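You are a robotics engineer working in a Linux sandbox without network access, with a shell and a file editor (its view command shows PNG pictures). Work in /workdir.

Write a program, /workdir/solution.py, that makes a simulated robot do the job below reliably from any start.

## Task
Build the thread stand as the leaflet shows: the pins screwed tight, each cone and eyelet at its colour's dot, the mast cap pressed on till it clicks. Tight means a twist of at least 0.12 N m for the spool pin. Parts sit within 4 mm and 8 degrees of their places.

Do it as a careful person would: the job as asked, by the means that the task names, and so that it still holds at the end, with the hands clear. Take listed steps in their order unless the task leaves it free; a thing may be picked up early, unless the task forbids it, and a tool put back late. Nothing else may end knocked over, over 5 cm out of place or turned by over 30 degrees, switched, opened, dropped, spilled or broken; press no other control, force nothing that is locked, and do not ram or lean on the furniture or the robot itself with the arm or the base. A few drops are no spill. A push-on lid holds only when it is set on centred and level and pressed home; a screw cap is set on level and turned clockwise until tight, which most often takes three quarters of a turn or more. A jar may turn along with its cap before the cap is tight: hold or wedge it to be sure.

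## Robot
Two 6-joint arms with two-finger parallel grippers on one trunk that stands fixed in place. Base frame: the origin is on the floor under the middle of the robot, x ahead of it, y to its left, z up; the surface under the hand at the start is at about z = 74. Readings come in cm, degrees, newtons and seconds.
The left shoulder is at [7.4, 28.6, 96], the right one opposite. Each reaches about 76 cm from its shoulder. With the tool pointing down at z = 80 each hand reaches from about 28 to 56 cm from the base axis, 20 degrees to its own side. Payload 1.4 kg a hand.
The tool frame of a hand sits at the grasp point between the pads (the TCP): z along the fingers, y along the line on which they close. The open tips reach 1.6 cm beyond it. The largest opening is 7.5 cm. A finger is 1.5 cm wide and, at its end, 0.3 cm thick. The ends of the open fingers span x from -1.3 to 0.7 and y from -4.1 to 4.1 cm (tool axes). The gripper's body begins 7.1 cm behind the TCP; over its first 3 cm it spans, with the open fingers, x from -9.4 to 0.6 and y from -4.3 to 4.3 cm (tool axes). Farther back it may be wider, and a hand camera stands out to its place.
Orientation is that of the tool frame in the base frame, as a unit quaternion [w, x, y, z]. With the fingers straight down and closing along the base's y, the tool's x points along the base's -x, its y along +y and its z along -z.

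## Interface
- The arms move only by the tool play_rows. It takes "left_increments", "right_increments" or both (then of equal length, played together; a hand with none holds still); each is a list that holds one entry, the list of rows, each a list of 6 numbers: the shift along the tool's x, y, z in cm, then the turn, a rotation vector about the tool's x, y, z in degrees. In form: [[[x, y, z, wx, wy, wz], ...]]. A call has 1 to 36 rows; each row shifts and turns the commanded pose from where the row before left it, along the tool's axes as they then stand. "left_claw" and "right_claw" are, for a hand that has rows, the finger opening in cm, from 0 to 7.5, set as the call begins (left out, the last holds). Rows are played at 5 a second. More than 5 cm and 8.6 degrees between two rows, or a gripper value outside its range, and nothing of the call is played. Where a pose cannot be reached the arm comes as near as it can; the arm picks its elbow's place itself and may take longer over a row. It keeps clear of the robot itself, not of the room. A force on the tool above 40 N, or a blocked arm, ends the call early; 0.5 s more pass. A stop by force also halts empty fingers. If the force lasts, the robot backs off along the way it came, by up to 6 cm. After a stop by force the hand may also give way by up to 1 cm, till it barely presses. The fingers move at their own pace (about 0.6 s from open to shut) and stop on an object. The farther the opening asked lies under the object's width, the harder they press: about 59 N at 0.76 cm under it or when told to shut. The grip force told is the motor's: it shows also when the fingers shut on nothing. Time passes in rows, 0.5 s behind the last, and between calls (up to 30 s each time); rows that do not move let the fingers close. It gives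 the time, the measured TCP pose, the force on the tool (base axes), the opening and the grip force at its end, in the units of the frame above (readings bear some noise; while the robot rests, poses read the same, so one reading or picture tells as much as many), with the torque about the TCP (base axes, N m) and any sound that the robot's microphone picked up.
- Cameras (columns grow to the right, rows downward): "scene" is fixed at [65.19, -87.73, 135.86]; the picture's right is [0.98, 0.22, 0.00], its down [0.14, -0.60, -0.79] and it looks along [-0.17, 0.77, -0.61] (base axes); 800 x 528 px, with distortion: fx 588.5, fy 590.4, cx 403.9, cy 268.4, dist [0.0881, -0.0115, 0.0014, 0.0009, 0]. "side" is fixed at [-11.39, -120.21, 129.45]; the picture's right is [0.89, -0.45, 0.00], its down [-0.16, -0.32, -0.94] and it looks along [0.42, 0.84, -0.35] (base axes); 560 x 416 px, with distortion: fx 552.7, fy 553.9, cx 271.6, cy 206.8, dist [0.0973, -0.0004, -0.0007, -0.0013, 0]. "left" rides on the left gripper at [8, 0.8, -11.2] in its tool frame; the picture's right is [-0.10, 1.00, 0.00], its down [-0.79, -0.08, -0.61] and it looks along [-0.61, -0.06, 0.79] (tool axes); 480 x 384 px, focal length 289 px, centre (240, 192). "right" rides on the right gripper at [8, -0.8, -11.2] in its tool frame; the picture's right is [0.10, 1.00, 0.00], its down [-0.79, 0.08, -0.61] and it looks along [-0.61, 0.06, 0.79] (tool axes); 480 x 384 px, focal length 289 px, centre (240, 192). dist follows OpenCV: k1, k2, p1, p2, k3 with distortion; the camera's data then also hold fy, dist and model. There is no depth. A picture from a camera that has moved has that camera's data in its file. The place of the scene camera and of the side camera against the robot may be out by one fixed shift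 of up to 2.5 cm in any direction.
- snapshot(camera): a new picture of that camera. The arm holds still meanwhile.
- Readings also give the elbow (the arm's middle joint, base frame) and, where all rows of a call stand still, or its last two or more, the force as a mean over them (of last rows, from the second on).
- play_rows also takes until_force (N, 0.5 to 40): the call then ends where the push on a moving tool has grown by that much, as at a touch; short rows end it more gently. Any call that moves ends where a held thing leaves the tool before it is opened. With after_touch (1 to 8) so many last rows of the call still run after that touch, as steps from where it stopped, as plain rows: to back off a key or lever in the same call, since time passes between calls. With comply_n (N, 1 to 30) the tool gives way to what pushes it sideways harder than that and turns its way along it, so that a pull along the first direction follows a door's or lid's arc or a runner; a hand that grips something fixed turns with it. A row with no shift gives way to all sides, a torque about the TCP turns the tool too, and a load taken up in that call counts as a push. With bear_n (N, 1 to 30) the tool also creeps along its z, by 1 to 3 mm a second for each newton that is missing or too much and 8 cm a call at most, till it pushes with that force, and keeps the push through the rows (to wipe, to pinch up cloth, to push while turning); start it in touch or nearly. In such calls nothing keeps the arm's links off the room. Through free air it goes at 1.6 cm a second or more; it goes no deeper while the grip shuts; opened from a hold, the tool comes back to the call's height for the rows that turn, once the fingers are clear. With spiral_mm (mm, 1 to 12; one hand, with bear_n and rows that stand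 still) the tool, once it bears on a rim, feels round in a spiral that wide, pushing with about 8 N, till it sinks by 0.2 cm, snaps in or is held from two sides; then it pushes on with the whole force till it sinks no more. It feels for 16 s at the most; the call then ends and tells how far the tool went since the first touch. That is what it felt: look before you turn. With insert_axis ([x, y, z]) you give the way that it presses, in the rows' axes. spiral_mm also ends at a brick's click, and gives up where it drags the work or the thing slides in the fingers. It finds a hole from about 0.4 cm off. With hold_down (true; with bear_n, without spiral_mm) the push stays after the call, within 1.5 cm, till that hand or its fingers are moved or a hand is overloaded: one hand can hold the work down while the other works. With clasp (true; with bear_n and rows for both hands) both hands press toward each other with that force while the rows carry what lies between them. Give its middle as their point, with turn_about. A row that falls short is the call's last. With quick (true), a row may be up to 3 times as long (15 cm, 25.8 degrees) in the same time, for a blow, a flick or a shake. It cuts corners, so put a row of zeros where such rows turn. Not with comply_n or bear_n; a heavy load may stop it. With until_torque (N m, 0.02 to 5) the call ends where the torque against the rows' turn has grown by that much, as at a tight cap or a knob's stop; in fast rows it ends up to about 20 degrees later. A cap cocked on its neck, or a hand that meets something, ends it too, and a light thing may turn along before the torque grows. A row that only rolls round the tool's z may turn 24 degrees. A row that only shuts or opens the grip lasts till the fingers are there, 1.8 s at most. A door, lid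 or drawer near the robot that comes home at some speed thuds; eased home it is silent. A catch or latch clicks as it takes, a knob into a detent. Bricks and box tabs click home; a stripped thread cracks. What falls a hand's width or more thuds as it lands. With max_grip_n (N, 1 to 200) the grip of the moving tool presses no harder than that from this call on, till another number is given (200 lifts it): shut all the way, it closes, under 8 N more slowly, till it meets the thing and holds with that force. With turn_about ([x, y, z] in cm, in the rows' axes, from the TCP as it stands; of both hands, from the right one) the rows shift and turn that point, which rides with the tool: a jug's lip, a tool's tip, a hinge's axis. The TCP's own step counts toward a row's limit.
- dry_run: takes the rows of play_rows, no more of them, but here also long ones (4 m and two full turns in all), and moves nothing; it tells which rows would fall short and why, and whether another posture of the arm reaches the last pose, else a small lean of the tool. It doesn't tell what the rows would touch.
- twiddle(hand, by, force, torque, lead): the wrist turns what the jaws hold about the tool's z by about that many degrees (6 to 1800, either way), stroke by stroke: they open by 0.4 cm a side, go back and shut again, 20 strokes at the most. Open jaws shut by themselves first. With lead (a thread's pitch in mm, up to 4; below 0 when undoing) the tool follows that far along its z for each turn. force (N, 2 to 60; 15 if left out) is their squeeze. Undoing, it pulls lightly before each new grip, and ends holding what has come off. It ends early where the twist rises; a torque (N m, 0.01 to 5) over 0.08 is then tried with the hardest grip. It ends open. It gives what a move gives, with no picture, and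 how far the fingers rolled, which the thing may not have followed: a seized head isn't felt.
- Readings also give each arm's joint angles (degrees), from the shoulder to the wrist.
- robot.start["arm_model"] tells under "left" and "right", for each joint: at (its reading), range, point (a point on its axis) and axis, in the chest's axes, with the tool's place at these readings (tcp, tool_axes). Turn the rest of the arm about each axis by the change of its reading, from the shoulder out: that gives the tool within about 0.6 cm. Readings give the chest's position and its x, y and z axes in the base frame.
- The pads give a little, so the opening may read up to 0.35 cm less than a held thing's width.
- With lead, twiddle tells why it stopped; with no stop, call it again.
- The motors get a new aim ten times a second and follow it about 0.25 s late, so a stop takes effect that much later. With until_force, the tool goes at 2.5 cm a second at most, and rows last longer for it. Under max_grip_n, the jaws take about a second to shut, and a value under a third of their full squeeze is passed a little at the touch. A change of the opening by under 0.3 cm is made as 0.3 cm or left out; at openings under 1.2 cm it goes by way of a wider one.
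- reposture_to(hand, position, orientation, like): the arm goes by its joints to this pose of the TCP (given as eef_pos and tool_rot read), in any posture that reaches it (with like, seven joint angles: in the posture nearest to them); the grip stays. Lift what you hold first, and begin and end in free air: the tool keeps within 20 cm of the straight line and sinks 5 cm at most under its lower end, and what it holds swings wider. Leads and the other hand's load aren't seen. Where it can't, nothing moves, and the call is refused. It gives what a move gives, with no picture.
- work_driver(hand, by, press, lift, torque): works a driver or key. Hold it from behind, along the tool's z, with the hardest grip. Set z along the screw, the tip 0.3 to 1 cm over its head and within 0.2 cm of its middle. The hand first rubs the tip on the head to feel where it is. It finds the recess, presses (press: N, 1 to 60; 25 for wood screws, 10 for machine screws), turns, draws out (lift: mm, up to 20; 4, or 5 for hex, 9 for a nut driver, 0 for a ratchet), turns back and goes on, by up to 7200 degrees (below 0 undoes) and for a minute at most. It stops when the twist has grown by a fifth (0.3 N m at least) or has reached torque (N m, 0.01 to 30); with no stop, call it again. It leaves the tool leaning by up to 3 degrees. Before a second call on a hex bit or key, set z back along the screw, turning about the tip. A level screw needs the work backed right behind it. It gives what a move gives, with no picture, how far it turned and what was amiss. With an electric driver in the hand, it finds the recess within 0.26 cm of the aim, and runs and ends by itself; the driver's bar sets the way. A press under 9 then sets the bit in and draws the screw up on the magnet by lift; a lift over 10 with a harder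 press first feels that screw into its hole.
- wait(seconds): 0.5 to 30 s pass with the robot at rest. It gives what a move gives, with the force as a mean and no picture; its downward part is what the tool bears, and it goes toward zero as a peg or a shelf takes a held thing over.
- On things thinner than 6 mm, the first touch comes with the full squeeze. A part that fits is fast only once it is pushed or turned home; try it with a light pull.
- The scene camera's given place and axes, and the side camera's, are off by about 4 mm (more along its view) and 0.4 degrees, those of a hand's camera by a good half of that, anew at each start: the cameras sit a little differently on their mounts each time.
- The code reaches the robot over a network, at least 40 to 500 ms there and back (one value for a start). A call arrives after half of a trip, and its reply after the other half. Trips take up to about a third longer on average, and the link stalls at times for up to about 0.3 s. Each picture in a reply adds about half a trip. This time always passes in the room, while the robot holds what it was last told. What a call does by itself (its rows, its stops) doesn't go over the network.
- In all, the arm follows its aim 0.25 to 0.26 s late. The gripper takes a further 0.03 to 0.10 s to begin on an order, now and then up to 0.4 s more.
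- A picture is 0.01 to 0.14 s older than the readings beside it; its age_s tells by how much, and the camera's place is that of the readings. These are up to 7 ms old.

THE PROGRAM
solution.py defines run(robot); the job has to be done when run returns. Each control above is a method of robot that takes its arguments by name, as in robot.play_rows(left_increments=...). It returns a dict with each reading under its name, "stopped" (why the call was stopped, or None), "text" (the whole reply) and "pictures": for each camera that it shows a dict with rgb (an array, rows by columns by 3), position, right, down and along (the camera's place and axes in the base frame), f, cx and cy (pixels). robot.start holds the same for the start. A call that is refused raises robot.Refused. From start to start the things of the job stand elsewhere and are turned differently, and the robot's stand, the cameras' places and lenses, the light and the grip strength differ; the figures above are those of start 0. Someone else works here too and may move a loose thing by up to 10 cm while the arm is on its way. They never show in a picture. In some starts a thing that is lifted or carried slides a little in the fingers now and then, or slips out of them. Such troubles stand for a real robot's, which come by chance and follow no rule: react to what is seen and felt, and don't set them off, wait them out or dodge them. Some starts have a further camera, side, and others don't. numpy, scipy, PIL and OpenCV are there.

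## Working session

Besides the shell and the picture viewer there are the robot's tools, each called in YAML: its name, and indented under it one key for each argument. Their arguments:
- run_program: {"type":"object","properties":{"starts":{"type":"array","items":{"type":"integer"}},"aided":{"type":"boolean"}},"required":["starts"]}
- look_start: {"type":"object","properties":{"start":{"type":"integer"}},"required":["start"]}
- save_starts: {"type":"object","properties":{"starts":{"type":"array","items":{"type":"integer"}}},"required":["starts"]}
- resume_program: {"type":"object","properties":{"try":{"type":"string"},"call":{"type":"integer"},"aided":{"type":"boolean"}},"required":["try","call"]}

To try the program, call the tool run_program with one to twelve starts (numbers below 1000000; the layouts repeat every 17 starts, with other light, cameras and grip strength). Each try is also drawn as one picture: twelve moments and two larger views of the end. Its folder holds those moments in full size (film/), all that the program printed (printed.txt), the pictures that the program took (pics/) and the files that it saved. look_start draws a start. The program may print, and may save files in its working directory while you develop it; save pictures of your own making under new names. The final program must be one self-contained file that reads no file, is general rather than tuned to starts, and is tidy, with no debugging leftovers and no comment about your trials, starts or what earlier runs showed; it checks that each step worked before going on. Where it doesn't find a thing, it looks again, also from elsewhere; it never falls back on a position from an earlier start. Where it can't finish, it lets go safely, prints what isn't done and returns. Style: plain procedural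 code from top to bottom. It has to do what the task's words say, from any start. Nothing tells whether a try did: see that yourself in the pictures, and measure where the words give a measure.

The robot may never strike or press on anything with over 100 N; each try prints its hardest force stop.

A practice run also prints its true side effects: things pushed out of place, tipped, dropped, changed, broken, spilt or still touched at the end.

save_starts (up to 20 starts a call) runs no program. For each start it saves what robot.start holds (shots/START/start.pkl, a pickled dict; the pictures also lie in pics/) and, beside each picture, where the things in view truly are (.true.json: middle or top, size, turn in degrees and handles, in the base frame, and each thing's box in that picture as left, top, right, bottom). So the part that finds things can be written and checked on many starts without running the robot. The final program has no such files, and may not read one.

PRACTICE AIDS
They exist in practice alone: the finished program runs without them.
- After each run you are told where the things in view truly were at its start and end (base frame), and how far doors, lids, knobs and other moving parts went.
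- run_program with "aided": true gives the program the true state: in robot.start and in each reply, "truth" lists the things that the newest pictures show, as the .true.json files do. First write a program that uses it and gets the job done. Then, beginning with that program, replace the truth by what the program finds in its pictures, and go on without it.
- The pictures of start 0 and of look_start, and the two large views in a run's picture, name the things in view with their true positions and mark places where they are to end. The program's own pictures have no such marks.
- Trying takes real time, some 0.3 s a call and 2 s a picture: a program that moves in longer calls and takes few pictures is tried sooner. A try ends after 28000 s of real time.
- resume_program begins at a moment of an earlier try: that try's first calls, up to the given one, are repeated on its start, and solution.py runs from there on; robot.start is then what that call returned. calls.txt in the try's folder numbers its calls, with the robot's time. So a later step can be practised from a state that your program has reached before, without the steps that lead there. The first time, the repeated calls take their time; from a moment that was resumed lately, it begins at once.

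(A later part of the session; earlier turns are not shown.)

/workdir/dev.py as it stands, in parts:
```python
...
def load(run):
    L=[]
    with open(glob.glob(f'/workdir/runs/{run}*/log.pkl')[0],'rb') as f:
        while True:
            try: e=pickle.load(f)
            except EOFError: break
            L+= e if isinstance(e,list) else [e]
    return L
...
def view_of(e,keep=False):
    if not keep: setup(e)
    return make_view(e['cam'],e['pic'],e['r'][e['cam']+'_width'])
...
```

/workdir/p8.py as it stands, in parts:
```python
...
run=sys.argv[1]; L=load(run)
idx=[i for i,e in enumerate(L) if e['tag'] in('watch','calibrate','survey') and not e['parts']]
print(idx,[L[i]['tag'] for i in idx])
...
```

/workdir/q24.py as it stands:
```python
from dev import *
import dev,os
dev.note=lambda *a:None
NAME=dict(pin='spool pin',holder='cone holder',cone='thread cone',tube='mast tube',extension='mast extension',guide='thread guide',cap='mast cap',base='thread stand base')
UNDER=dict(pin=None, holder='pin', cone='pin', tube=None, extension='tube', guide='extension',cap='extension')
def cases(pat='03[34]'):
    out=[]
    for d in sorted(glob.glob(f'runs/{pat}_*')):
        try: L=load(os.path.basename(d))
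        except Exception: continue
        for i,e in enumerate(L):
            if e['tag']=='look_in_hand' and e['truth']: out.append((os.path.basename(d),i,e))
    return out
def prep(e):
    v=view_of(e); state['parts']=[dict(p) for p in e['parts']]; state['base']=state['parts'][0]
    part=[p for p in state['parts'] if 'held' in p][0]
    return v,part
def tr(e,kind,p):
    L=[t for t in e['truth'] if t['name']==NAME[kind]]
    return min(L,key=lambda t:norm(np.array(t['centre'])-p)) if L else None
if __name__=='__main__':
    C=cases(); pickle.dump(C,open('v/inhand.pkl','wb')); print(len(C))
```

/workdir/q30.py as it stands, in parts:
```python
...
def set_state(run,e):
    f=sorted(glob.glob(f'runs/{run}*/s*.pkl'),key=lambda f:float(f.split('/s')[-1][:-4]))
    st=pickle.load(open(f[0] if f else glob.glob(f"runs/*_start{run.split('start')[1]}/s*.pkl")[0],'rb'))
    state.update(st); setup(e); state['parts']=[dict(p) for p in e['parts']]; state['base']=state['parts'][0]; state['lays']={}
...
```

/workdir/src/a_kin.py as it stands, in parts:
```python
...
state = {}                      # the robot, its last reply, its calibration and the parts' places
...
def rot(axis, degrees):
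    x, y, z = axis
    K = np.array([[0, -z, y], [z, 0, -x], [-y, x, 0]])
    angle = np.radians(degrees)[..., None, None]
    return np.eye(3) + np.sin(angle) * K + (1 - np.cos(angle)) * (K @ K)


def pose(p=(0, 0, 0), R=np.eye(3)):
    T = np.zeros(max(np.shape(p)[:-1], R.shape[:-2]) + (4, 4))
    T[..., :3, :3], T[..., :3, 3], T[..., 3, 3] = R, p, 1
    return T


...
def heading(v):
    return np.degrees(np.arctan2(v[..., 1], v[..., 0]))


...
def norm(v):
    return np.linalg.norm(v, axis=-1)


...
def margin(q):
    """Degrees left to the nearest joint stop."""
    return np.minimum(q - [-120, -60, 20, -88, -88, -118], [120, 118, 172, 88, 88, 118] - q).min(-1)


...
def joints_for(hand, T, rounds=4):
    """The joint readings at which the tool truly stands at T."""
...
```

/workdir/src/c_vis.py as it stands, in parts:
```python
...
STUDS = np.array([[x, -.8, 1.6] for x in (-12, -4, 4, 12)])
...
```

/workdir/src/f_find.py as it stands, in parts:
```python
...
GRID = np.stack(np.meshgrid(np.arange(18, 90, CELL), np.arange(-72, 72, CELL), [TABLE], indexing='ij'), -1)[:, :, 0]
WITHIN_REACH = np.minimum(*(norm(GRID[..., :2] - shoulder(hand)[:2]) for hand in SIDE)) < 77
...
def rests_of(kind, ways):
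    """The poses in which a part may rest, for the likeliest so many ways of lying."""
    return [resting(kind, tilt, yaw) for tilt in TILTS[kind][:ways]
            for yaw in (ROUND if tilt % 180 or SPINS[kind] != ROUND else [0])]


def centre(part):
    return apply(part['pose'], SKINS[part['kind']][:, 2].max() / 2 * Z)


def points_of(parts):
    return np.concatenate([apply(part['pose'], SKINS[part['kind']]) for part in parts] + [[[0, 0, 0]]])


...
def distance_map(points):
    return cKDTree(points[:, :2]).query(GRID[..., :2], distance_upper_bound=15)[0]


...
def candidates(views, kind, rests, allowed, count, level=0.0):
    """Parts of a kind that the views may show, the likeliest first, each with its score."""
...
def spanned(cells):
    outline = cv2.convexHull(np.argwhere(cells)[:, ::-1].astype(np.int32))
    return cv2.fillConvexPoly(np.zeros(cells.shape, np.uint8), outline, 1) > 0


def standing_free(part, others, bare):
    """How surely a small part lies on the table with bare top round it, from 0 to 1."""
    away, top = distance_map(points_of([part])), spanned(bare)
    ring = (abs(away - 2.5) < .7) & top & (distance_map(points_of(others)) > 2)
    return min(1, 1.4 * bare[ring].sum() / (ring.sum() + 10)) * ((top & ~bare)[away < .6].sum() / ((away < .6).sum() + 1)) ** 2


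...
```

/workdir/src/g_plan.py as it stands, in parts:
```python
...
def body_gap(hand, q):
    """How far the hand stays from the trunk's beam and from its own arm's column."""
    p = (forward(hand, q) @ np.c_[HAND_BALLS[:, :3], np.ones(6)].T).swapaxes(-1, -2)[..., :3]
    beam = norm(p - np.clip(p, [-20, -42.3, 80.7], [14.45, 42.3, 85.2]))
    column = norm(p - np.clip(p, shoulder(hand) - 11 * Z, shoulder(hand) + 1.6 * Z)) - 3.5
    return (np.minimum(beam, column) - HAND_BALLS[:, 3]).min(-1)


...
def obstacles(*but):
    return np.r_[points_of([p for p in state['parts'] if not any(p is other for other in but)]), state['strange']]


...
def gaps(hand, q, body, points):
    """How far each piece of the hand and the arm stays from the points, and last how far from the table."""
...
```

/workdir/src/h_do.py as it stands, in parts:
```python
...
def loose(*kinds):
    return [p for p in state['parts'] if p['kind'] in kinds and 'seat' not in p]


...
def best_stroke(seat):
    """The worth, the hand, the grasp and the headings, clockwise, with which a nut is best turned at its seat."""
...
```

View /workdir/v/a.png

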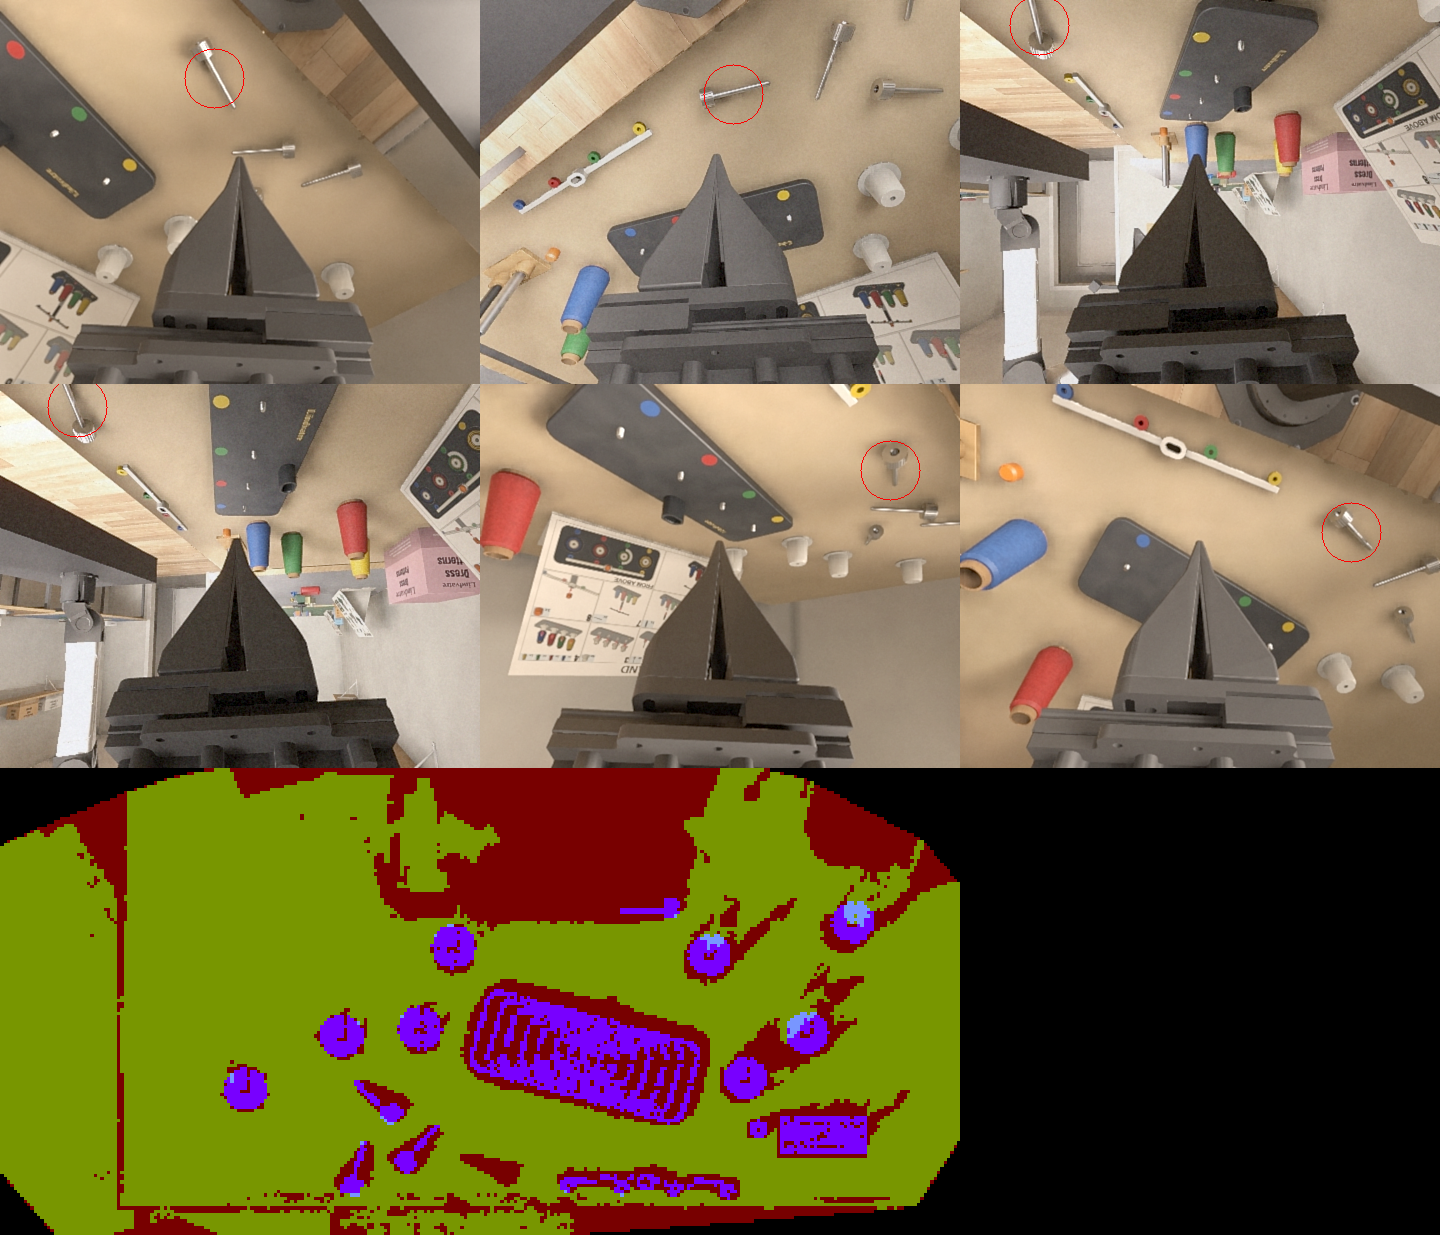

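```bash
cd /workdir; cat > p9.py <<'E'
from q30 import *
run=sys.argv[1]; L=load(run)
idx=[i for i,e in enumerate(L) if e['tag'] in('watch','calibrate','survey') and not e['parts']]
e=[e for e in L if e['parts']][0]; set_state(run,e)
V=[view_of(L[i],True) for i in idx]
parts=[p for p in state['parts'] if p['kind'] not in('pin',)]
bare=state['bare']; on_table = cv2.blur(bare.astype(np.float32), (29, 29))
allowed = (distance_map(points_of(parts)) > .9) & (on_table > .08) & WITHIN_REACH
_, blobs, sizes, cs = cv2.connectedComponentsWithStats((allowed & spanned(bare) & ~bare & (on_table > .4)).astype(np.uint8))
print([t['centre'] for t in e['truth'] if 'pin' in t['name']])
for k in np.flatnonzero(sizes[:, 4] > 15)[1:]:
    C=candidates(V,'pin',rests_of('pin',2),blobs==k,min(5 + sizes[k, 4] // 20, 14))
    print(k,sizes[k,4],GRID[int(cs[k][1]),int(cs[k][0]),:2],[(centre(p)[:2].round(1).tolist(),int(heading(p['pose'][:3,2])),round(float(p['score']),2),round(float(standing_free(p,parts,bare)),2)) for p in C[:3]])
E
python3 p9.py 036_start50 2>&1 | cut -c1-250 | head -40
```

```text
[[28.5, -1.3, 74.7], [31.7, 8.5, 74.7], [39.1, 14.9, 74.7], [28.5, 17.9, 74.7]]
1 116 [ 21.5 -11. ] [([22.0, -3.3], -88, 0.28, 0.1), ([22.9, -12.5], 0, 0.24, 0.13), ([23.4, -4.5], -29, 0.23, 0.06)]
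6 108 [20.  22.5] [([19.0, 21.3], 135, 0.32, 0.26), ([21.4, 18.2], -75, 0.31, 0.29), ([22.2, 18.9], -177, 0.3, 0.36)]
7 239 [25.5 50. ] [([18.1, 51.3], 150, 0.38, 0.57), ([22.0, 51.3], 28, 0.24, 0.49), ([22.0, 52.9], 74, 0.19, 0.28)]
13 72 [ 21.5 -51.5] [([21.4, -50.1], 89, 0.18, 0.46), ([21.3, -59.1], 60, 0.17, 0.05), ([22.0, -54.6], 89, 0.17, 0.53)]
14 82 [21.5  5. ] [([21.2, 12.6], 42, 0.18, 0.05), ([21.5, 9.3], 75, 0.16, 0.1), ([21.6, 12.2], -90, 0.16, 0.13)]
19 44 [21.5 40.5] [([21.6, 41.6], -75, 0.05, 0.32), ([21.8, 42.4], 77, 0.05, 0.19), ([21.5, 45.4], 75, 0.04, 0.13)]
25 35 [ 23.  -56.5] [([23.4, -61.5], 14, 0.14, 0.0), ([23.6, -61.5], -29, 0.13, 0.01), ([22.8, -52.5], 30, 0.11, 0.06)]
33 17 [23.5 28. ] [([23.0, 27.5], -19, 0.08, 0.3), ([23.5, 27.1], -89, 0.02, 0.15), ([24.0, 29.1], -104, 0.02, 0.05)]
39 123 [27.5 18. ] [([28.2, 18.0], -18, 0.55, 0.78), ([24.3, 18.7], 0, 0.38, 0.28), ([28.1, 17.9], 136, 0.28, 0.43)]
46 99 [28.  -2.5] [([28.0, -0.9], 60, 0.61, 0.52), ([28.0, -0.8], -107, 0.38, 0.4), ([29.1, 1.9], 74, 0.24, 0.28)]
49 51 [ 27.  -28.5] [([26.6, -27.9], -105, 0.41, 0.78), ([27.0, -21.7], 104, 0.26, 0.63), ([27.9, -23.4], 47, 0.2, 0.36)]
50 21 [ 27. -15.] [([27.1, -17.0], 86, 0.25, 0.75), ([26.6, -12.1], 91, 0.2, 0.44), ([27.1, -16.4], -105, 0.19, 0.45)]
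54 133 [30.5  9.5] [([31.4, 8.8], -43, 0.7, 0.97), ([30.6, 9.4], 136, 0.36, 0.79), ([30.0, 13.4], 73, 0.31, 0.7)]
60 45 [ 36.5 -61.5] [([35.8, -59.0], -63, 0.36, 0.9), ([36.6, -59.2], 118, 0.29, 0.38), ([33.9, -59.7], 90, 0.29, 0.1)]
65 122 [38.5 14. ] [([38.8, 15.3], 45, 0.57, 0.84), ([38.6, 14.6], -120, 0.26, 0.65), ([38.6, 11.4], -31, 0.2, 0.33)]
66 63 [ 37.  -53.5] [([37.4, -55.5], 13, 0.2, 0.56), ([37.0, -57.2], 75, 0.17, 0.55), ([36.9, -57.8], -45, 0.17, 0.53)]
67 17 [ 38.  -32.5] [([36.5, -31.9], -120, 0.2, 0.49), ([37.2, -32.0], -75, 0.16, 0.53), ([39.9, -33.1], -136, 0.12, 0.49)]
70 51 [40. -7.] [([40.3, -8.6], -117, 0.25, 0.91), ([41.8, -3.6], -117, 0.25, 0.97), ([42.1, -1.5], -148, 0.24, 0.62)]
76 159 [ 46.  -44.5] [([47.1, -41.0], 134, 0.43, 0.72), ([43.0, -44.2], 137, 0.33, 0.82), ([45.9, -41.2], 28, 0.33, 0.5)]
83 151 [ 53.5 -53.5] [([52.1, -51.6], -177, 0.3, 0.52), ([53.1, -50.1], 134, 0.28, 0.28), ([52.9, -51.6], 14, 0.25, 0.68)]
84 214 [ 52.5 -20. ] [([47.0, -33.3], -74, 0.24, 0.62), ([55.4, -5.4], -61, 0.22, 0.68), ([56.0, -2.1], 13, 0.22, 0.49)]
91 16 [51.5  0.5] [([53.4, -0.1], 60, 0.22, 0.5), ([52.7, 0.6], 104, 0.18, 0.57), ([50.0, 0.8], 136, 0.12, 0.66)]
100 212 [70.5 54.5] [([72.5, 55.1], 115, 0.1, 0.36), ([66.5, 55.1], -48, 0.09, 0.09), ([54.9, 53.8], 12, 0.09, 0.06)]
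101 22 [ 58.  -32.5] [([58.1, -32.0], 89, 0.15, 0.43), ([57.6, -34.3], 43, 0.08, 0.11), ([57.7, -33.8], -57, 0.05, 0.2)]
105 96 [ 64.5 -42. ] [([63.0, -38.5], 44, 0.09, 0.41), ([64.6, -38.1], 165, 0.07, 0.35), ([61.6, -39.1], 134, 0.05, 0.62)]
106 50 [ 63. -54.] [([65.5, -52.5], -87, 0.2, 0.77), ([64.3, -52.0], 45, 0.14, 0.25), ([62.5, -57.0], 43, 0.14, 0.4)]
111 102 [ 69. -64.] [([66.9, -60.1], -161, 0.19, 0.63), ([72.0, -68.4], -74, 0.12, 0.51), ([69.6, -65.1], 119, 0.1, 0.33)]
112 38 [ 67. -38.] [([66.0, -37.0], -92, 0.11, 0.34), ([66.1, -38.1], 166, 0.07, 0.26), ([69.0, -39.2], 167, 0.07, 0.01)]
114 250 [ 69.  -23.5] [([68.1, -25.6], 91, 0.59, 0.54), ([67.8, -25.4], -89, 0.37, 0.6), ([67.8, -26.9], -60, 0.36, 0.44)]
115 307 [71.5  9.5] [([73.2, 12.0], 178, 0.46, 0.27), ([69.8, 11.6], 16, 0.44, 0.49), ([68.9, 8.2], -89, 0.33, 0.7)]
121 110 [ 76.5 -53.5] [([76.9, -54.5], 30, 0.16, 0.15), ([77.1, -54.6], 104, 0.16, 0.43), ([77.7, -53.9], -119, 0.13, 0.43)]
```

```bash
cd /workdir; for s in 44 46; do echo == $s; grep -n -E 'stroke|felt|!!| on | turn | pull|sits|target|held|DONE' runs/036_start$s/notes.txt | awk '/DONE pin/{print; exit} {print}' | sed -E 's/ +/ /g' | cut -c1-700 | tail -22; done
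```

```text
== 44
21: turn [-0.09 0.11 0.56] F=[ 0 -1 0] M=[0.11, 0.07, 0.07] w=2.07 g=32
22: !! 202.20 {'stopped': 'stopped in row 5 (left hand): the force on the tool passed its limit at 40 N (the readings are from after the ', 'stopped in row 5 (left hand)': 'the force on the tool passed its limit at 40 N (the readings are from after the stop); the commanded pose is n'}
23: pull [0.38 0.15 1.04] F=[ 10 -6 -10] M=[-0.03, 0.02, 0.03] w=2.07 g=32
24: !! 270.00 {'stopped': 'stopped in row 9 (left hand): the force on the tool passed its limit at 40 N (the readings are from after the ', 'stopped in row 9 (left hand)': 'the force on the tool passed its limit at 40 N (the readings are from after the stop); the commanded pose is n'}
25: !! 282.90 {'stopped': 'stopped in row 9 (left hand): the force on the tool passed its limit at 42 N (the readings are from after the ', 'stopped in row 9 (left hand)': 'the force on the tool passed its limit at 42 N (the readings are from after the stop); the commanded pose is n'}
26: !! 297.00 {'stopped': 'stopped in row 9 (left hand): the force on the tool passed its limit at 40 N (the readings are from after the ', 'stopped in row 9 (left hand)': 'the force on the tool passed its limit at 40 N (the readings are from after the stop); the commanded pose is n'}
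27: !! 309.60 {'stopped': 'stopped in row 9 (left hand): the force on the tool passed its limit at 40 N (the readings are from after the ', 'stopped in row 9 (left hand)': 'the force on the tool passed its limit at 40 N (the readings are from after the stop); the commanded pose is n'}
28: !! 483.90 {'stopped': 'stopped in row 3 (left hand): the held thing left the tool; the commanded pose is now the measured one', 'stopped in row 3 (left hand)': 'the held thing left the tool; the commanded pose is now the measured one'}
29: !! 497.10 {'stopped': 'stopped in row 4 (left hand): the held thing left the tool; the commanded pose is now the measured one', 'stopped in row 4 (left hand)': 'the held thing left the tool; the commanded pose is now the measured one'}
30: !! 503.90 {'stopped': 'stopped in row 3 (left hand): the held thing left the tool; the commanded pose is now the measured one', 'stopped in row 3 (left hand)': 'the held thing left the tool; the commanded pose is now the measured one'}
31: !! 559.40 {'stopped': 'stopped in row 2 (left hand): the held thing left the tool; the commanded pose is now the measured one', 'stopped in row 2 (left hand)': 'the held thing left the tool; the commanded pose is now the measured one'}
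32: !! 583.20 {'stopped': 'stopped in row 2 (left hand): the held thing left the tool; the commanded pose is now the measured one', 'stopped in row 2 (left hand)': 'the held thing left the tool; the commanded pose is now the measured one'}
33: !! 625.20 {'stopped': 'stopped in row 2 (left hand): the held thing left the tool; the commanded pose is now the measured one', 'stopped in row 2 (left hand)': 'the held thing left the tool; the commanded pose is now the measured one'}
34: !! 634.20 {'stopped': 'stopped in row 3 (left hand): the held thing left the tool; the commanded pose is now the measured one', 'stopped in row 3 (left hand)': 'the held thing left the tool; the commanded pose is now the measured one'}
35: !! 649.10 {'stopped': 'stopped in row 4 (left hand): the held thing left the tool; the commanded pose is now the measured one', 'stopped in row 4 (left hand)': 'the held thing left the tool; the commanded pose is now the measured one'}
36: !! 654.90 {'stopped': 'stopped in row 2 (left hand): the held thing left the tool; the commanded pose is now the measured one', 'stopped in row 2 (left hand)': 'the held thing left the tool; the commanded pose is now the measured one'}
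37: !! 663.30 {'stopped': 'stopped in row 1 (left hand): the held thing left the tool; the commanded pose is now the measured one', 'stopped in row 1 (left hand)': 'the held thing left the tool; the commanded pose is now the measured one'}
38: !! 673.30 {'stopped': 'stopped in row 4 (left hand): the held thing left the tool; the commanded pose is now the measured one', 'stopped in row 4 (left hand)': 'the held thing left the tool; the commanded pose is now the measured one'}
39: !! 681.50 {'stopped': 'stopped in row 4 (left hand): the held thing left the tool; the commanded pose is now the measured one', 'stopped in row 4 (left hand)': 'the held thing left the tool; the commanded pose is now the measured one'}
40: felt 3335.00 [ 0.62 0.19 -0. ] [8, 8, 8, 8, 15, 6, 10, 9, 4, 9, 9, 8, 9, 13, 0, 10, 14, 6, 10, 12, 6, 9, 8, 3, 11, 7, 6, 6, 12, 2, 11, 8, 9, 9, 9, 7, 5, 6, 6, 6, 6, 16, 14, -1, 19, 2, 2, 20, 19, 23, 13, 20, 20, 17, 15, 19, 19, 19, 18, 20, 18, 18, 5, 15, 3, 18, 22, -1, -2] F=[-2 2 1] M=[-0.07, -0.18, -0.02] w=0.34 g=36
41: sits [-0.76 1.29 0.06 -4. ] 0.96 [ 0. -0. 0.05] 0.84
43:DONE pin t=702.6 real=1073 (array([-0.22, -0.04, 0.12]), -100.0, 0)
== 46
10: pulled [-4. -2.22 0.96] F=[ 11 4 -20] M=[-0.5, -0.43, -0.27] w=2.29 g=56
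12:DONE base t=183.1 real=537 (array([-0.07, -0.13, 0. ]), -155.0, 0)
13:stroke right 40.00 85 50 -40
19: held [-0.02 0. 0.01 -0.06 -0.92 0.13] 0.82
26: !! 246.20 {'heard': 'thud'}
30:stroke right 40.00 85 50 -40
36: held [-0.07 -0.01 0.01 0.03 -0.36 0.07] 0.88
43: held [-0.02 0.01 0. 0.19 0.09 -0.26] 0.85
44: target [-0.01 0.15 0.06] 0.79 [-0.01 0.15 0.06] 0.80
45: on [-0.08 0.07 0.43] F=[0 0 8] M=[-0.14, -0.02, 0.01] w=2.09 g=31
46: turn [ 0.04 -0.19 0.4 ] F=[-10 -7 1] M=[-0.02, -0.01, 0.05] w=2.06 g=30
47: pull [-0.11 0.24 0.79] F=[ -2 -3 -11] M=[-0.1, -0.11, 0.04] w=2.06 g=30
48: !! 514.50 {'heard': 'thud'}
49: !! 1143.80 {'right hand out of reach, approached as far as the arm can': 'row 7 (row 7: the arm is stretched; short by 1.1 cm and 1.0 degrees)'}
50: felt 3333.33 [0.71 1.28 0.01] [3, 12, 8, 9, 8, 7, 1, 9, 1, 5, 8, 1, 10, 8, 7, 9, 7, 8, 8, 6, 9, 10, 5, 1, 6, 9, 6, 13, 7, 7, 12, 6, 5, 7, 9, 9, 7, 5, 7, 7, -1, 11, 4, -7, 7, 6, 3, 6, 9, 6, 3, 5, 3, 4, 5, 2, 7, 2, 6, 8, 4, 7, 11, 6, 7, -2, 3, 7, 2, 7, 1, 6, 9, 8, 4, 4, 4, 4, 6, 6] F=[10 2 -2] M=[0.0, 0.05, 0.06] w=0.0 g=21
51: sits [-0.08 -1.2 0.01 -1.31] 0.10 [0. 0. 0.01] 0.00
54: sits [-0.14 0.07 -0.09 -0.02] 0.86 [0.01 0.01 0.21] 0.91
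55:DONE pin t=1192.1 real=1253 (array([-0.06, 0.01, 0.33]), -159.0, 0)
```

```bash
cd /workdir; grep -h 'felt' runs/03[346]_*/notes.txt | python3 -c "
import sys,re
for l in sys.stdin:
    m=re.findall(r'\[([^\]]*)\]',l); f=[int(x) for x in m[1].split(',') if x.strip()]
    import numpy as np
    print(l.split()[1][:6],len(f),'med',int(np.median(f)),'sd',round(float(np.std(f[:len(f)//2])),1),' '.join(map(str,f[-14:])),l[l.find('w='):].strip())
" | head -70
```

```text
2350.0 61 med 9 sd 1.6 9 11 34 22 26 21 40 22 22 23 22 22 31 24 w=2.08 g=30
2572.5 66 med 10 sd 2.4 9 20 33 28 7 18 36 33 14 23 26 -3 25 38 w=2.08 g=30
3360.0 84 med 11 sd 3.2 15 34 17 26 8 31 17 34 7 36 14 31 13 31 w=2.08 g=30
2127.5 46 med 8 sd 2.6 13 7 11 9 8 5 8 7 10 9 12 26 36 25 w=2.11 g=32
2115.0 58 med 8 sd 2.5 7 8 5 7 -7 7 11 7 10 9 15 26 38 32 w=2.1 g=34
2070.0 44 med 8 sd 3.2 6 9 6 9 11 7 7 8 7 4 10 4 26 45 w=2.07 g=31
2070.0 44 med 8 sd 3.4 9 12 -3 8 5 10 8 12 5 5 6 11 28 26 w=2.1 g=34
2070.0 44 med 8 sd 2.2 5 12 3 12 5 8 2 7 6 8 5 7 25 36 w=2.1 g=34
2200.0 50 med 9 sd 2.8 8 6 7 11 8 9 8 8 16 29 28 19 27 24 w=2.09 g=31
2153.3 47 med 7 sd 2.0 11 6 7 7 9 5 16 10 7 5 19 36 19 34 w=2.09 g=29
2242.5 50 med 9 sd 2.1 10 3 9 10 1 11 23 10 17 8 23 17 33 14 w=2.09 g=30
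2185.0 48 med 9 sd 2.1 4 7 10 10 9 7 5 8 24 14 22 28 32 19 w=2.09 g=31
2126.6 54 med 8 sd 2.2 -6 10 10 9 12 10 11 8 6 8 24 16 34 30 w=2.1 g=34
2127.5 46 med 7 sd 2.0 9 8 7 7 3 9 4 6 4 9 28 10 23 18 w=2.07 g=33
2127.5 46 med 8 sd 2.7 11 9 8 3 10 7 6 11 12 12 19 29 9 39 w=2.07 g=30
2242.5 50 med 7 sd 2.5 3 6 6 4 7 6 25 5 21 22 20 17 25 8 w=2.07 g=30
2115.0 58 med 8 sd 2.2 9 5 8 5 8 7 10 10 8 6 14 18 36 34 w=2.11 g=34
2127.5 46 med 8 sd 2.2 10 4 3 9 6 6 6 8 10 6 20 41 35 31 w=2.11 g=35
2223.3 57 med 9 sd 3.5 5 8 9 9 13 7 5 26 25 19 25 -6 31 18 w=2.07 g=34
2166.6 65 med 9 sd 3.2 8 11 8 14 9 12 9 11 16 18 23 25 15 36 w=2.07 g=32
2150.0 53 med 8 sd 2.8 11 13 7 10 8 10 7 8 2 7 23 21 15 35 w=2.11 g=32
2127.5 46 med 8 sd 3.1 9 9 8 11 9 7 7 9 8 8 27 25 35 23 w=2.11 g=34
2070.0 44 med 7 sd 2.9 6 7 9 8 10 6 2 4 6 5 4 3 25 35 w=2.11 g=33
2127.5 46 med 7 sd 2.8 12 5 9 9 5 7 7 0 14 5 18 23 20 29 w=2.09 g=29
2127.5 46 med 7 sd 2.0 7 10 9 10 7 8 8 6 4 8 26 17 23 30 w=2.09 g=31
2056.2 42 med 7 sd 2.7 8 8 6 10 13 10 8 10 4 10 4 5 22 32 w=2.09 g=36
2166.6 62 med 8 sd 3.9 8 5 9 12 6 8 7 8 10 14 21 37 40 30 w=2.13 g=34
2137.5 47 med 6 sd 2.6 7 11 8 5 4 0 5 3 10 5 28 11 33 25 w=2.09 g=33
2070.0 44 med 7 sd 2.3 8 7 6 7 4 7 5 -2 10 9 8 5 24 32 w=2.09 g=32
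2126.6 54 med 9 sd 3.2 12 7 9 7 9 7 12 14 11 6 30 13 13 31 w=2.1 g=31
2300.0 52 med 8 sd 2.4 4 13 9 4 27 12 19 21 23 16 25 3 31 13 w=2.1 g=33
2185.0 48 med 8 sd 2.4 9 9 6 8 11 9 7 10 23 9 20 23 22 22 w=2.07 g=30
2185.0 48 med 8 sd 2.0 6 8 9 9 10 10 3 8 16 19 16 29 22 26 w=2.07 g=29
3335.0 69 med 9 sd 3.2 19 19 19 18 20 18 18 5 15 3 18 22 -1 -2 w=0.34 g=36
2170.0 53 med 8 sd 3.4 7 8 10 9 6 7 7 7 5 14 7 36 29 24 w=2.07 g=33
2070.0 44 med 8 sd 3.4 12 8 9 11 10 8 6 5 10 9 7 5 22 31 w=2.07 g=32
2070.0 44 med 7 sd 2.4 9 7 10 6 9 5 4 7 7 11 5 10 25 29 w=2.11 g=36
2200.0 55 med 10 sd 3.0 4 7 12 9 9 13 16 24 17 -9 24 21 32 26 w=2.09 g=31
2242.5 50 med 9 sd 2.9 7 8 14 9 10 10 27 9 22 23 28 17 32 5 w=2.09 g=29
2070.0 44 med 7 sd 3.0 11 7 11 8 6 6 8 6 6 6 7 6 22 29 w=2.11 g=31
2185.0 48 med 8 sd 2.8 4 9 7 5 7 7 9 10 10 24 22 27 25 16 w=2.09 g=29
3333.3 80 med 6 sd 2.8 3 7 2 7 1 6 9 8 4 4 4 4 6 6 w=0.0 g=21
2145.0 48 med 8 sd 2.8 7 8 11 10 8 8 10 8 7 6 4 26 16 30 w=2.09 g=30
2242.5 50 med 8 sd 2.5 10 8 9 8 8 10 23 10 23 13 24 7 28 13 w=2.09 g=32
2127.5 46 med 7 sd 2.6 3 5 5 10 10 4 2 7 4 4 18 26 13 28 w=2.09 g=30
2115.0 58 med 9 sd 3.5 9 11 9 9 13 6 7 10 9 5 16 24 25 36 w=2.1 g=32
2145.0 48 med 9 sd 3.9 9 7 10 11 4 12 11 6 7 5 24 29 33 30 w=2.12 g=31
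2193.3 59 med 9 sd 2.7 13 8 16 4 7 11 8 17 19 6 30 13 26 30 w=2.11 g=31
2127.5 46 med 8 sd 2.4 6 4 9 11 6 12 8 1 6 6 16 33 19 37 w=2.08 g=29
2127.5 46 med 8 sd 2.5 7 10 4 6 8 9 10 10 6 7 21 25 19 29 w=2.08 g=29
2100.0 43 med 7 sd 2.5 6 9 6 11 7 5 6 7 4 7 10 22 34 19 w=2.11 g=34
2070.0 44 med 8 sd 2.7 9 8 5 5 7 6 3 6 7 9 7 12 32 22 w=2.11 g=35
2127.5 46 med 9 sd 2.7 6 10 6 7 9 8 3 7 6 8 24 28 22 33 w=2.11 g=34
2127.5 46 med 8 sd 1.8 6 7 5 7 4 4 8 9 7 12 29 7 19 29 w=2.08 g=31
2070.0 44 med 6 sd 2.2 5 8 6 3 6 6 10 8 5 6 6 8 24 42 w=2.08 g=33
2127.5 46 med 7 sd 2.5 6 9 10 10 3 8 4 7 9 4 34 18 21 29 w=2.08 g=33
2127.5 46 med 7 sd 2.1 8 7 6 7 6 10 10 7 8 5 30 17 32 32 w=2.08 g=34
```

```bash
cd /workdir; awk '$2>196 && $2<204 || $2>262 && $2<286' runs/036_start44/calls.txt | cut -c1-150 | head -50; sed -n 1,20p runs/036_start44/notes.txt | sed -E 's/ +/ /g' | cut -c1-170; ls runs/036_start44/film | head -20
```

```text
103 196.9 s play_rows
104 200.1 s play_rows
105 202.2 s play_rows
106 203.6 s play_rows
144 263.5 s play_rows
145 265.5 s play_rows
146 267.4 s play_rows
147 270.0 s play_rows
148 271.4 s play_rows
149 273.7 s play_rows
150 274.6 s play_rows
151 276.3 s play_rows
152 278.3 s play_rows
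153 280.3 s play_rows
154 282.9 s play_rows
155 284.0 s play_rows
fingers [np.float32(0.97), np.float32(0.98)] sightings [0.88 0.97 0.89 0.94 0.95 0.93 0.94 0.93 0.96 0.96 0.93 0.91 0.86 0.9 0.91 0.88 0.88]
left [-0.24 0.41 0.1 2.49 0.18 2.09 0.24 0.05 -0.11 -0.08 -0.87] [0.05 0.03 0.04 0.09 0.06 0.09]
right [-0.66 0.45 0.41 -2.73 -1.89 -2.03 0.15 0.05 -0.1 -0.17 -1.13] [0.04 0.06 0.03 0.05 0.12 0.07]
MAPPED 18 139.70
stroke left 20.00 40 -15 -105
move 21.77 False [37. -8. 75.] [40. -4. 74.] 60
 [34 reach_down t=155]
take pin left 1 [-0.21 0.02 0.27 3.43 -0.42] 0.56 0.77
 down [ 0.06 -0.06 0.02] F=[-5 5 1] M=[-0.01, 0.03, -0.03] w=2.4 g=0
 [35 look_in_hand t=169]
 held [-0.04 -0. -0.04 0.02 0.19 0.01] 0.32
 set [0.02 0.17 0.1 ] F=[-1 2 3] M=[-0.02, 0.1, 0.04] w=0.48 g=37
move 5.04 True [40. -4. 78.] [52. 2. 76.] 20
 [36 reach_down t=181]
take pin left 1 [-0.2 -0.01 -0. 0. -0. ] 0.83 0.43
 down [ 0.07 -0.07 0.11] F=[ 3 -4 0] M=[0.05, 0.07, 0.0] w=3.98 g=0
 [37 look_in_hand t=191]
 held [-0.04 0.01 0.02 -0.2 0.2 0.05] 0.99
 target [ 0.03 -0.02 -0.01] 0.89 [ 0.03 -0.02 -0.01] 0.89
 on [0.06 0. 0.53] F=[-10 5 3] M=[0.0, -0.1, 0.05] w=2.07 g=32
00_0s.png
01_51s.png
02_104s.png
03_214s.png
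04_330s.png
05_508s.png
06_772s.png
07_953s.png
08_1181s.png
09_1460s.png
10_1804s.png
11_2175s.png
```

```bash
cd /workdir; python3 -c "
import cv2,numpy as np
a=[cv2.imread('runs/036_start44/film/'+f) for f in ('03_214s.png','04_330s.png')]; print(a[0].shape)
cv2.imwrite('v/a.png',np.hstack(a))
"; cat > p10.py <<'E'
from q30 import *
run='036_start44'; L=load(run); e=L[37]; set_state(run,e); dev.note=print
B=state['base']['pose']; print('base',B[:3,3],heading(B[:,0]))
print([(p['kind'],centre(p).round(1).tolist()) for p in state['parts'] if 'seat' not in p])
for place in STUDS:
  seat=B@pose(place); s=best_stroke(seat); print(seat[:3,3],s[0],s[1],s[2]['cost']*15,s[3:])
  if abs(seat[1,3]-2)<1.5:
    for a in range(s[3],s[5]-1,-15):
        q=joints_for(s[1],pose(seat[:3,3]+.3*Z,rot(Z,a))@s[2]['pose']); print(a,q.round(0),margin(q).round(1),body_gap(s[1],q).round(1),gaps(s[1],q,s[2]['body'],obstacles(*loose('pin'))).min().round(1))
E
python3 p10.py | cut -c1-600
```

```text
(400, 640, 3)
base [ 51.87 -10.02  74.  ] -96.11652589455419
[('guide', [25.8, -4.0, 74.7]), ('cone', [54.9, -32.5, 79.5]), ('cone', [47.2, -42.3, 79.5]), ('cone', [48.6, -60.3, 79.5]), ('cone', [58.3, -45.0, 79.5]), ('holder', [37.4, 5.0, 76.2]), ('holder', [49.8, 25.3, 76.2]), ('holder', [65.3, 30.3, 76.2]), ('holder', [70.0, 6.2, 76.2]), ('cap', [30.8, -17.1, 74.7]), ('rack', [31.3, -44.0, 75.5]), ('pin', [30.5, 19.4, 74.8]), ('pin', [39.7, -4.4, 77.9]), ('pin', [33.9, 26.7, 74.8]), ('pin', [32.4, 14.6, 74.8]), ('tube', [29.9, -41.1, 81.0]), ('extension', [32.6, -46.9, 81.1])]
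[52.35  2.   75.6 ] 113.64139307865872 left 20.0 (np.int64(40), np.int64(-15), np.int64(-105))
40 [-33.  71.  36.  64. -19. -75.] 16.2 24.9 0.8
25 [-33.  65.  48.  53. -17. -59.] 28.3 22.6 0.7
10 [-33.  62.  55.  46. -14. -44.] 34.7 21.4 0.6
-5 [-33.  60.  59.  40.  -9. -29.] 38.8 21.1 0.5
-20 [-32.  59.  61.  38.  -4. -14.] 41.0 21.7 0.7
-35 [-32.  59.  62.  37.   1.   1.] 41.5 23.1 0.6
-50 [-31.  60.  60.  38.   7.  15.] 40.3 25.3 0.6
-65 [-31.  61.  57.  42.  11.  30.] 37.3 27.7 0.6
-80 [-30.  63.  52.  48.  15.  46.] 32.3 28.4 0.6
-95 [-30.  68.  44.  57.  18.  62.] 23.5 28.1 0.9
[51.5  -5.96 75.6 ] 165.81854289601924 right 10.0 (np.int64(145), np.int64(30), np.int64(-85))
[ 50.65 -13.91  75.6 ] 182.9002085867176 right 0.0 (np.int64(140), np.int64(100), np.int64(-95))
[ 49.8  -21.86  75.6 ] 173.05022967220103 right 10.0 (np.int64(125), np.int64(15), np.int64(-105))
```

View /workdir/v/a.png

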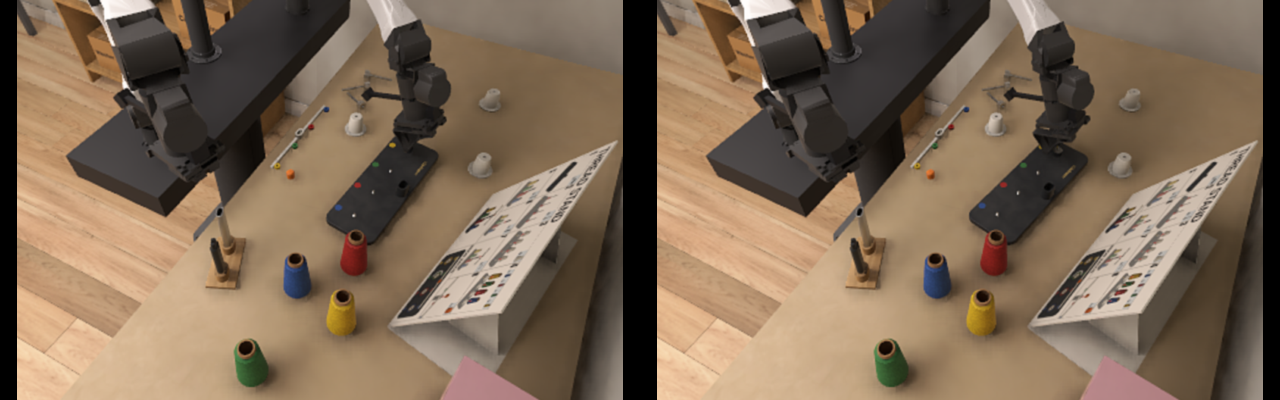

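```bash
cd /workdir; awk '$2>440 && $2<640 {printf "%s:%.1f ", $1,$2-p} {p=$2}' runs/036_start46/calls.txt | fold -w 200 | head -12; echo; sed -n 13,48p runs/036_start46/notes.txt | sed -E 's/ +/ /g' | cut -c1-150 | tail -22; ls runs/036_start46/film
```

```text
217:2.4 218:1.7 219:2.4 220:0.9 221:0.9 222:1.0 223:1.9 224:1.9 225:2.0 226:2.0 227:1.3 228:2.5 229:0.9 230:1.7 231:2.1 232:1.9 233:2.0 234:2.2 235:2.3 236:0.9 237:1.0 238:0.9 239:1.9 240:2.0 241:1.9 
242:1.9 243:1.8 244:2.4 245:1.0 246:0.9 247:0.9 248:1.8 249:1.9 250:1.9 251:2.0 252:1.8 253:2.4 254:0.9 255:0.9 256:1.0 257:1.7 258:2.0 259:1.9 260:2.5 261:1.3 262:2.8 263:2.1 264:2.2 265:2.2 266:2.4 
267:2.6 268:1.4 269:1.5 270:2.2 271:2.1 272:2.2 273:2.3 274:2.4 275:1.4 276:1.5 277:2.4 278:2.3 279:2.2 280:2.3 281:2.3 282:1.4 283:1.5 284:2.2 285:2.1 286:2.1 287:2.3 288:2.4 289:1.3 290:1.7 291:2.2 
292:2.2 293:2.2 294:2.6 295:2.3 296:1.5 297:1.6 298:2.2 299:2.1 300:2.2 301:2.3 302:2.4 303:1.3 304:1.5 305:2.4 306:2.1 307:2.2 308:2.4 309:2.0 310:1.3 311:1.5 312:2.1 313:2.2 314:2.2 315:2.3 316:2.1 
317:1.5 318:1.3 319:2.2 320:2.3 321:2.1 322:2.5 
DROPPED pin [44.25 9.17 89.4 ] F=[1 1 0] M=[-0.03, 0.01, 0.01] w=0.0 g=24
spot pin [([51.3, 18.4, 74.8], -0.1, 0.53), ([51.2, 17.6, 74.8], -0.1, 0.24), ([52.5, 16.1, 74.8], -0.1, 0.21)]
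stand [([0.05, 0.03, -0.03, -0.16, -0.15, -0.21], 0.86), ([-0.05, 0.07, 0.01, 0.14, -0.07, 0.08], 0.89)]
stroke right 40.00 85 50 -40
move 18.32 False [32. 22. 75.] [44. 9. 74.] 66
 [45 reach_down t=291]
take pin left 1 [-0.63 0.01 0.16 2.21 -0.27] 0.52 0.70
 down [ 0.01 -0.01 0.03] F=[-1 0 2] M=[-0.03, 0.01, 0.0] w=2.41 g=0
 [46 look_in_hand t=307]
 held [-0.07 -0.01 0.01 0.03 -0.36 0.07] 0.88
 set [-0.27 -0.08 -0.14] F=[-1 1 2] M=[0.06, 0.07, -0.02] w=0.49 g=34
move 7.45 True [44. 9. 78.] [59. -7. 76.] 40
 [48 reach_down t=328]
take pin right 2 [-0.41 -0.32 0.03 -0. 0. ] 0.67 0.46
 down [0.08 0.04 0.43] F=[0 1 1] M=[0.0, 0.02, -0.02] w=4.0 g=0
 [49 look_in_hand t=341]
 held [-0.02 0.01 0. 0.19 0.09 -0.26] 0.85
 target [-0.01 0.15 0.06] 0.79 [-0.01 0.15 0.06] 0.80
 on [-0.08 0.07 0.43] F=[0 0 8] M=[-0.14, -0.02, 0.01] w=2.09 g=31
 turn [ 0.04 -0.19 0.4 ] F=[-10 -7 1] M=[-0.02, -0.01, 0.05] w=2.06 g=30
 pull [-0.11 0.24 0.79] F=[ -2 -3 -11] M=[-0.1, -0.11, 0.04] w=2.06 g=30
 !! 514.50 {'heard': 'thud'}
00_0s.png
01_46s.png
02_164s.png
03_258s.png
04_406s.png
05_768s.png
06_946s.png
07_1300s.png
08_1599s.png
09_1968s.png
10_2687s.png
11_2969s.png
```

```bash
cd /workdir; python3 -c "
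import cv2,numpy as np
a=[cv2.resize(cv2.imread('runs/036_start46/film/'+f),None,fx=1.25,fy=1.25) for f in ('03_258s.png','04_406s.png','05_768s.png','06_946s.png')]; print(a[0].shape)
cv2.imwrite('v/a.png',np.vstack([np.hstack(a[:2]),np.hstack(a[2:])]))
"; python3 - <<'E'
from q30 import *
L=load('036_start46')
for i in (49,50,51,52,53,54):
    e=L[i]; print(i,e['r']['time'],[(t['name'][-6:],t['centre'],t['tilt']) for t in e['truth'] if 'pin' in t['name'] or 'base' in t['name']])
a={};
for t0 in L[49]['truth']:
    d=min(norm(np.array(t['centre'])-t0['centre']) for t in L[51]['truth']+L[54]['truth']+L[50]['truth'] if t['name']==t0['name']) if any(t['name']==t0['name'] for t in L[51]['truth']+L[54]['truth']+L[50]['truth']) else -1
    print(t0['name'],t0['centre'],round(d,1))
E
```

```text
(500, 800, 3)
49 341.4 [('d base', [48.7, -12.5, 76.2], 0), ('ol pin', [51.6, 18.3, 74.8], 97), ('ol pin', [59.3, -6.7, 83.0], 0), ('ol pin', [50.9, 25.3, 74.7], 97), ('ol pin', [28.9, 27.4, 74.7], 97)]
50 1176.4 [('d base', [52.9, -8.8, 76.2], 0), ('ol pin', [51.6, 18.3, 74.8], 97), ('ol pin', [63.2, -2.5, 79.8], 0), ('ol pin', [50.9, 25.3, 74.7], 97), ('ol pin', [28.9, 27.4, 74.7], 97)]
51 1179.1 [('d base', [52.9, -8.8, 76.2], 0), ('ol pin', [51.6, 18.3, 74.8], 97), ('ol pin', [63.2, -2.5, 79.8], 0), ('ol pin', [50.9, 25.3, 74.7], 97), ('ol pin', [28.9, 27.4, 74.7], 97)]
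52 1181.8 [('d base', [52.9, -8.8, 76.2], 0), ('ol pin', [51.6, 18.3, 74.8], 97), ('ol pin', [63.2, -2.5, 79.8], 0), ('ol pin', [50.9, 25.3, 74.7], 97), ('ol pin', [28.9, 27.4, 74.7], 97)]
53 1186.0 [('d base', [52.9, -8.8, 76.2], 0), ('ol pin', [51.6, 18.3, 74.8], 97), ('ol pin', [63.2, -2.5, 79.8], 0), ('ol pin', [50.9, 25.3, 74.7], 97), ('ol pin', [28.9, 27.4, 74.7], 97)]
54 1188.8 [('d base', [52.9, -8.8, 76.2], 0), ('ol pin', [51.6, 18.3, 74.8], 97), ('ol pin', [63.2, -2.5, 79.8], 0), ('ol pin', [50.9, 25.3, 74.7], 97), ('ol pin', [28.9, 27.4, 74.7], 97)]
thread stand base [48.7, -12.5, 76.2] 5.6
cone holder [32.1, 39.4, 76.2] 0.0
thread cone [58.3, -43.4, 79.5] 0.0
cone holder [44.8, 36.1, 76.2] 0.0
thread cone [45.3, -42.3, 79.5] 0.0
cone holder [55.5, 13.7, 76.2] 0.0
thread cone [65.7, -29.0, 79.5] 0.0
cone holder [67.9, 13.3, 76.2] 0.0
thread cone [44.2, -29.7, 79.5] 0.0
mast tube [33.0, -36.1, 81.0] 0.0
mast extension [33.3, -42.5, 81.1] 0.0
thread guide [29.6, 0.2, 74.7] 0.0
spool pin [51.6, 18.3, 74.8] 0.0
spool pin [59.3, -6.7, 83.0] 6.6
spool pin [50.9, 25.3, 74.7] 0.0
spool pin [28.9, 27.4, 74.7] 0.0
```

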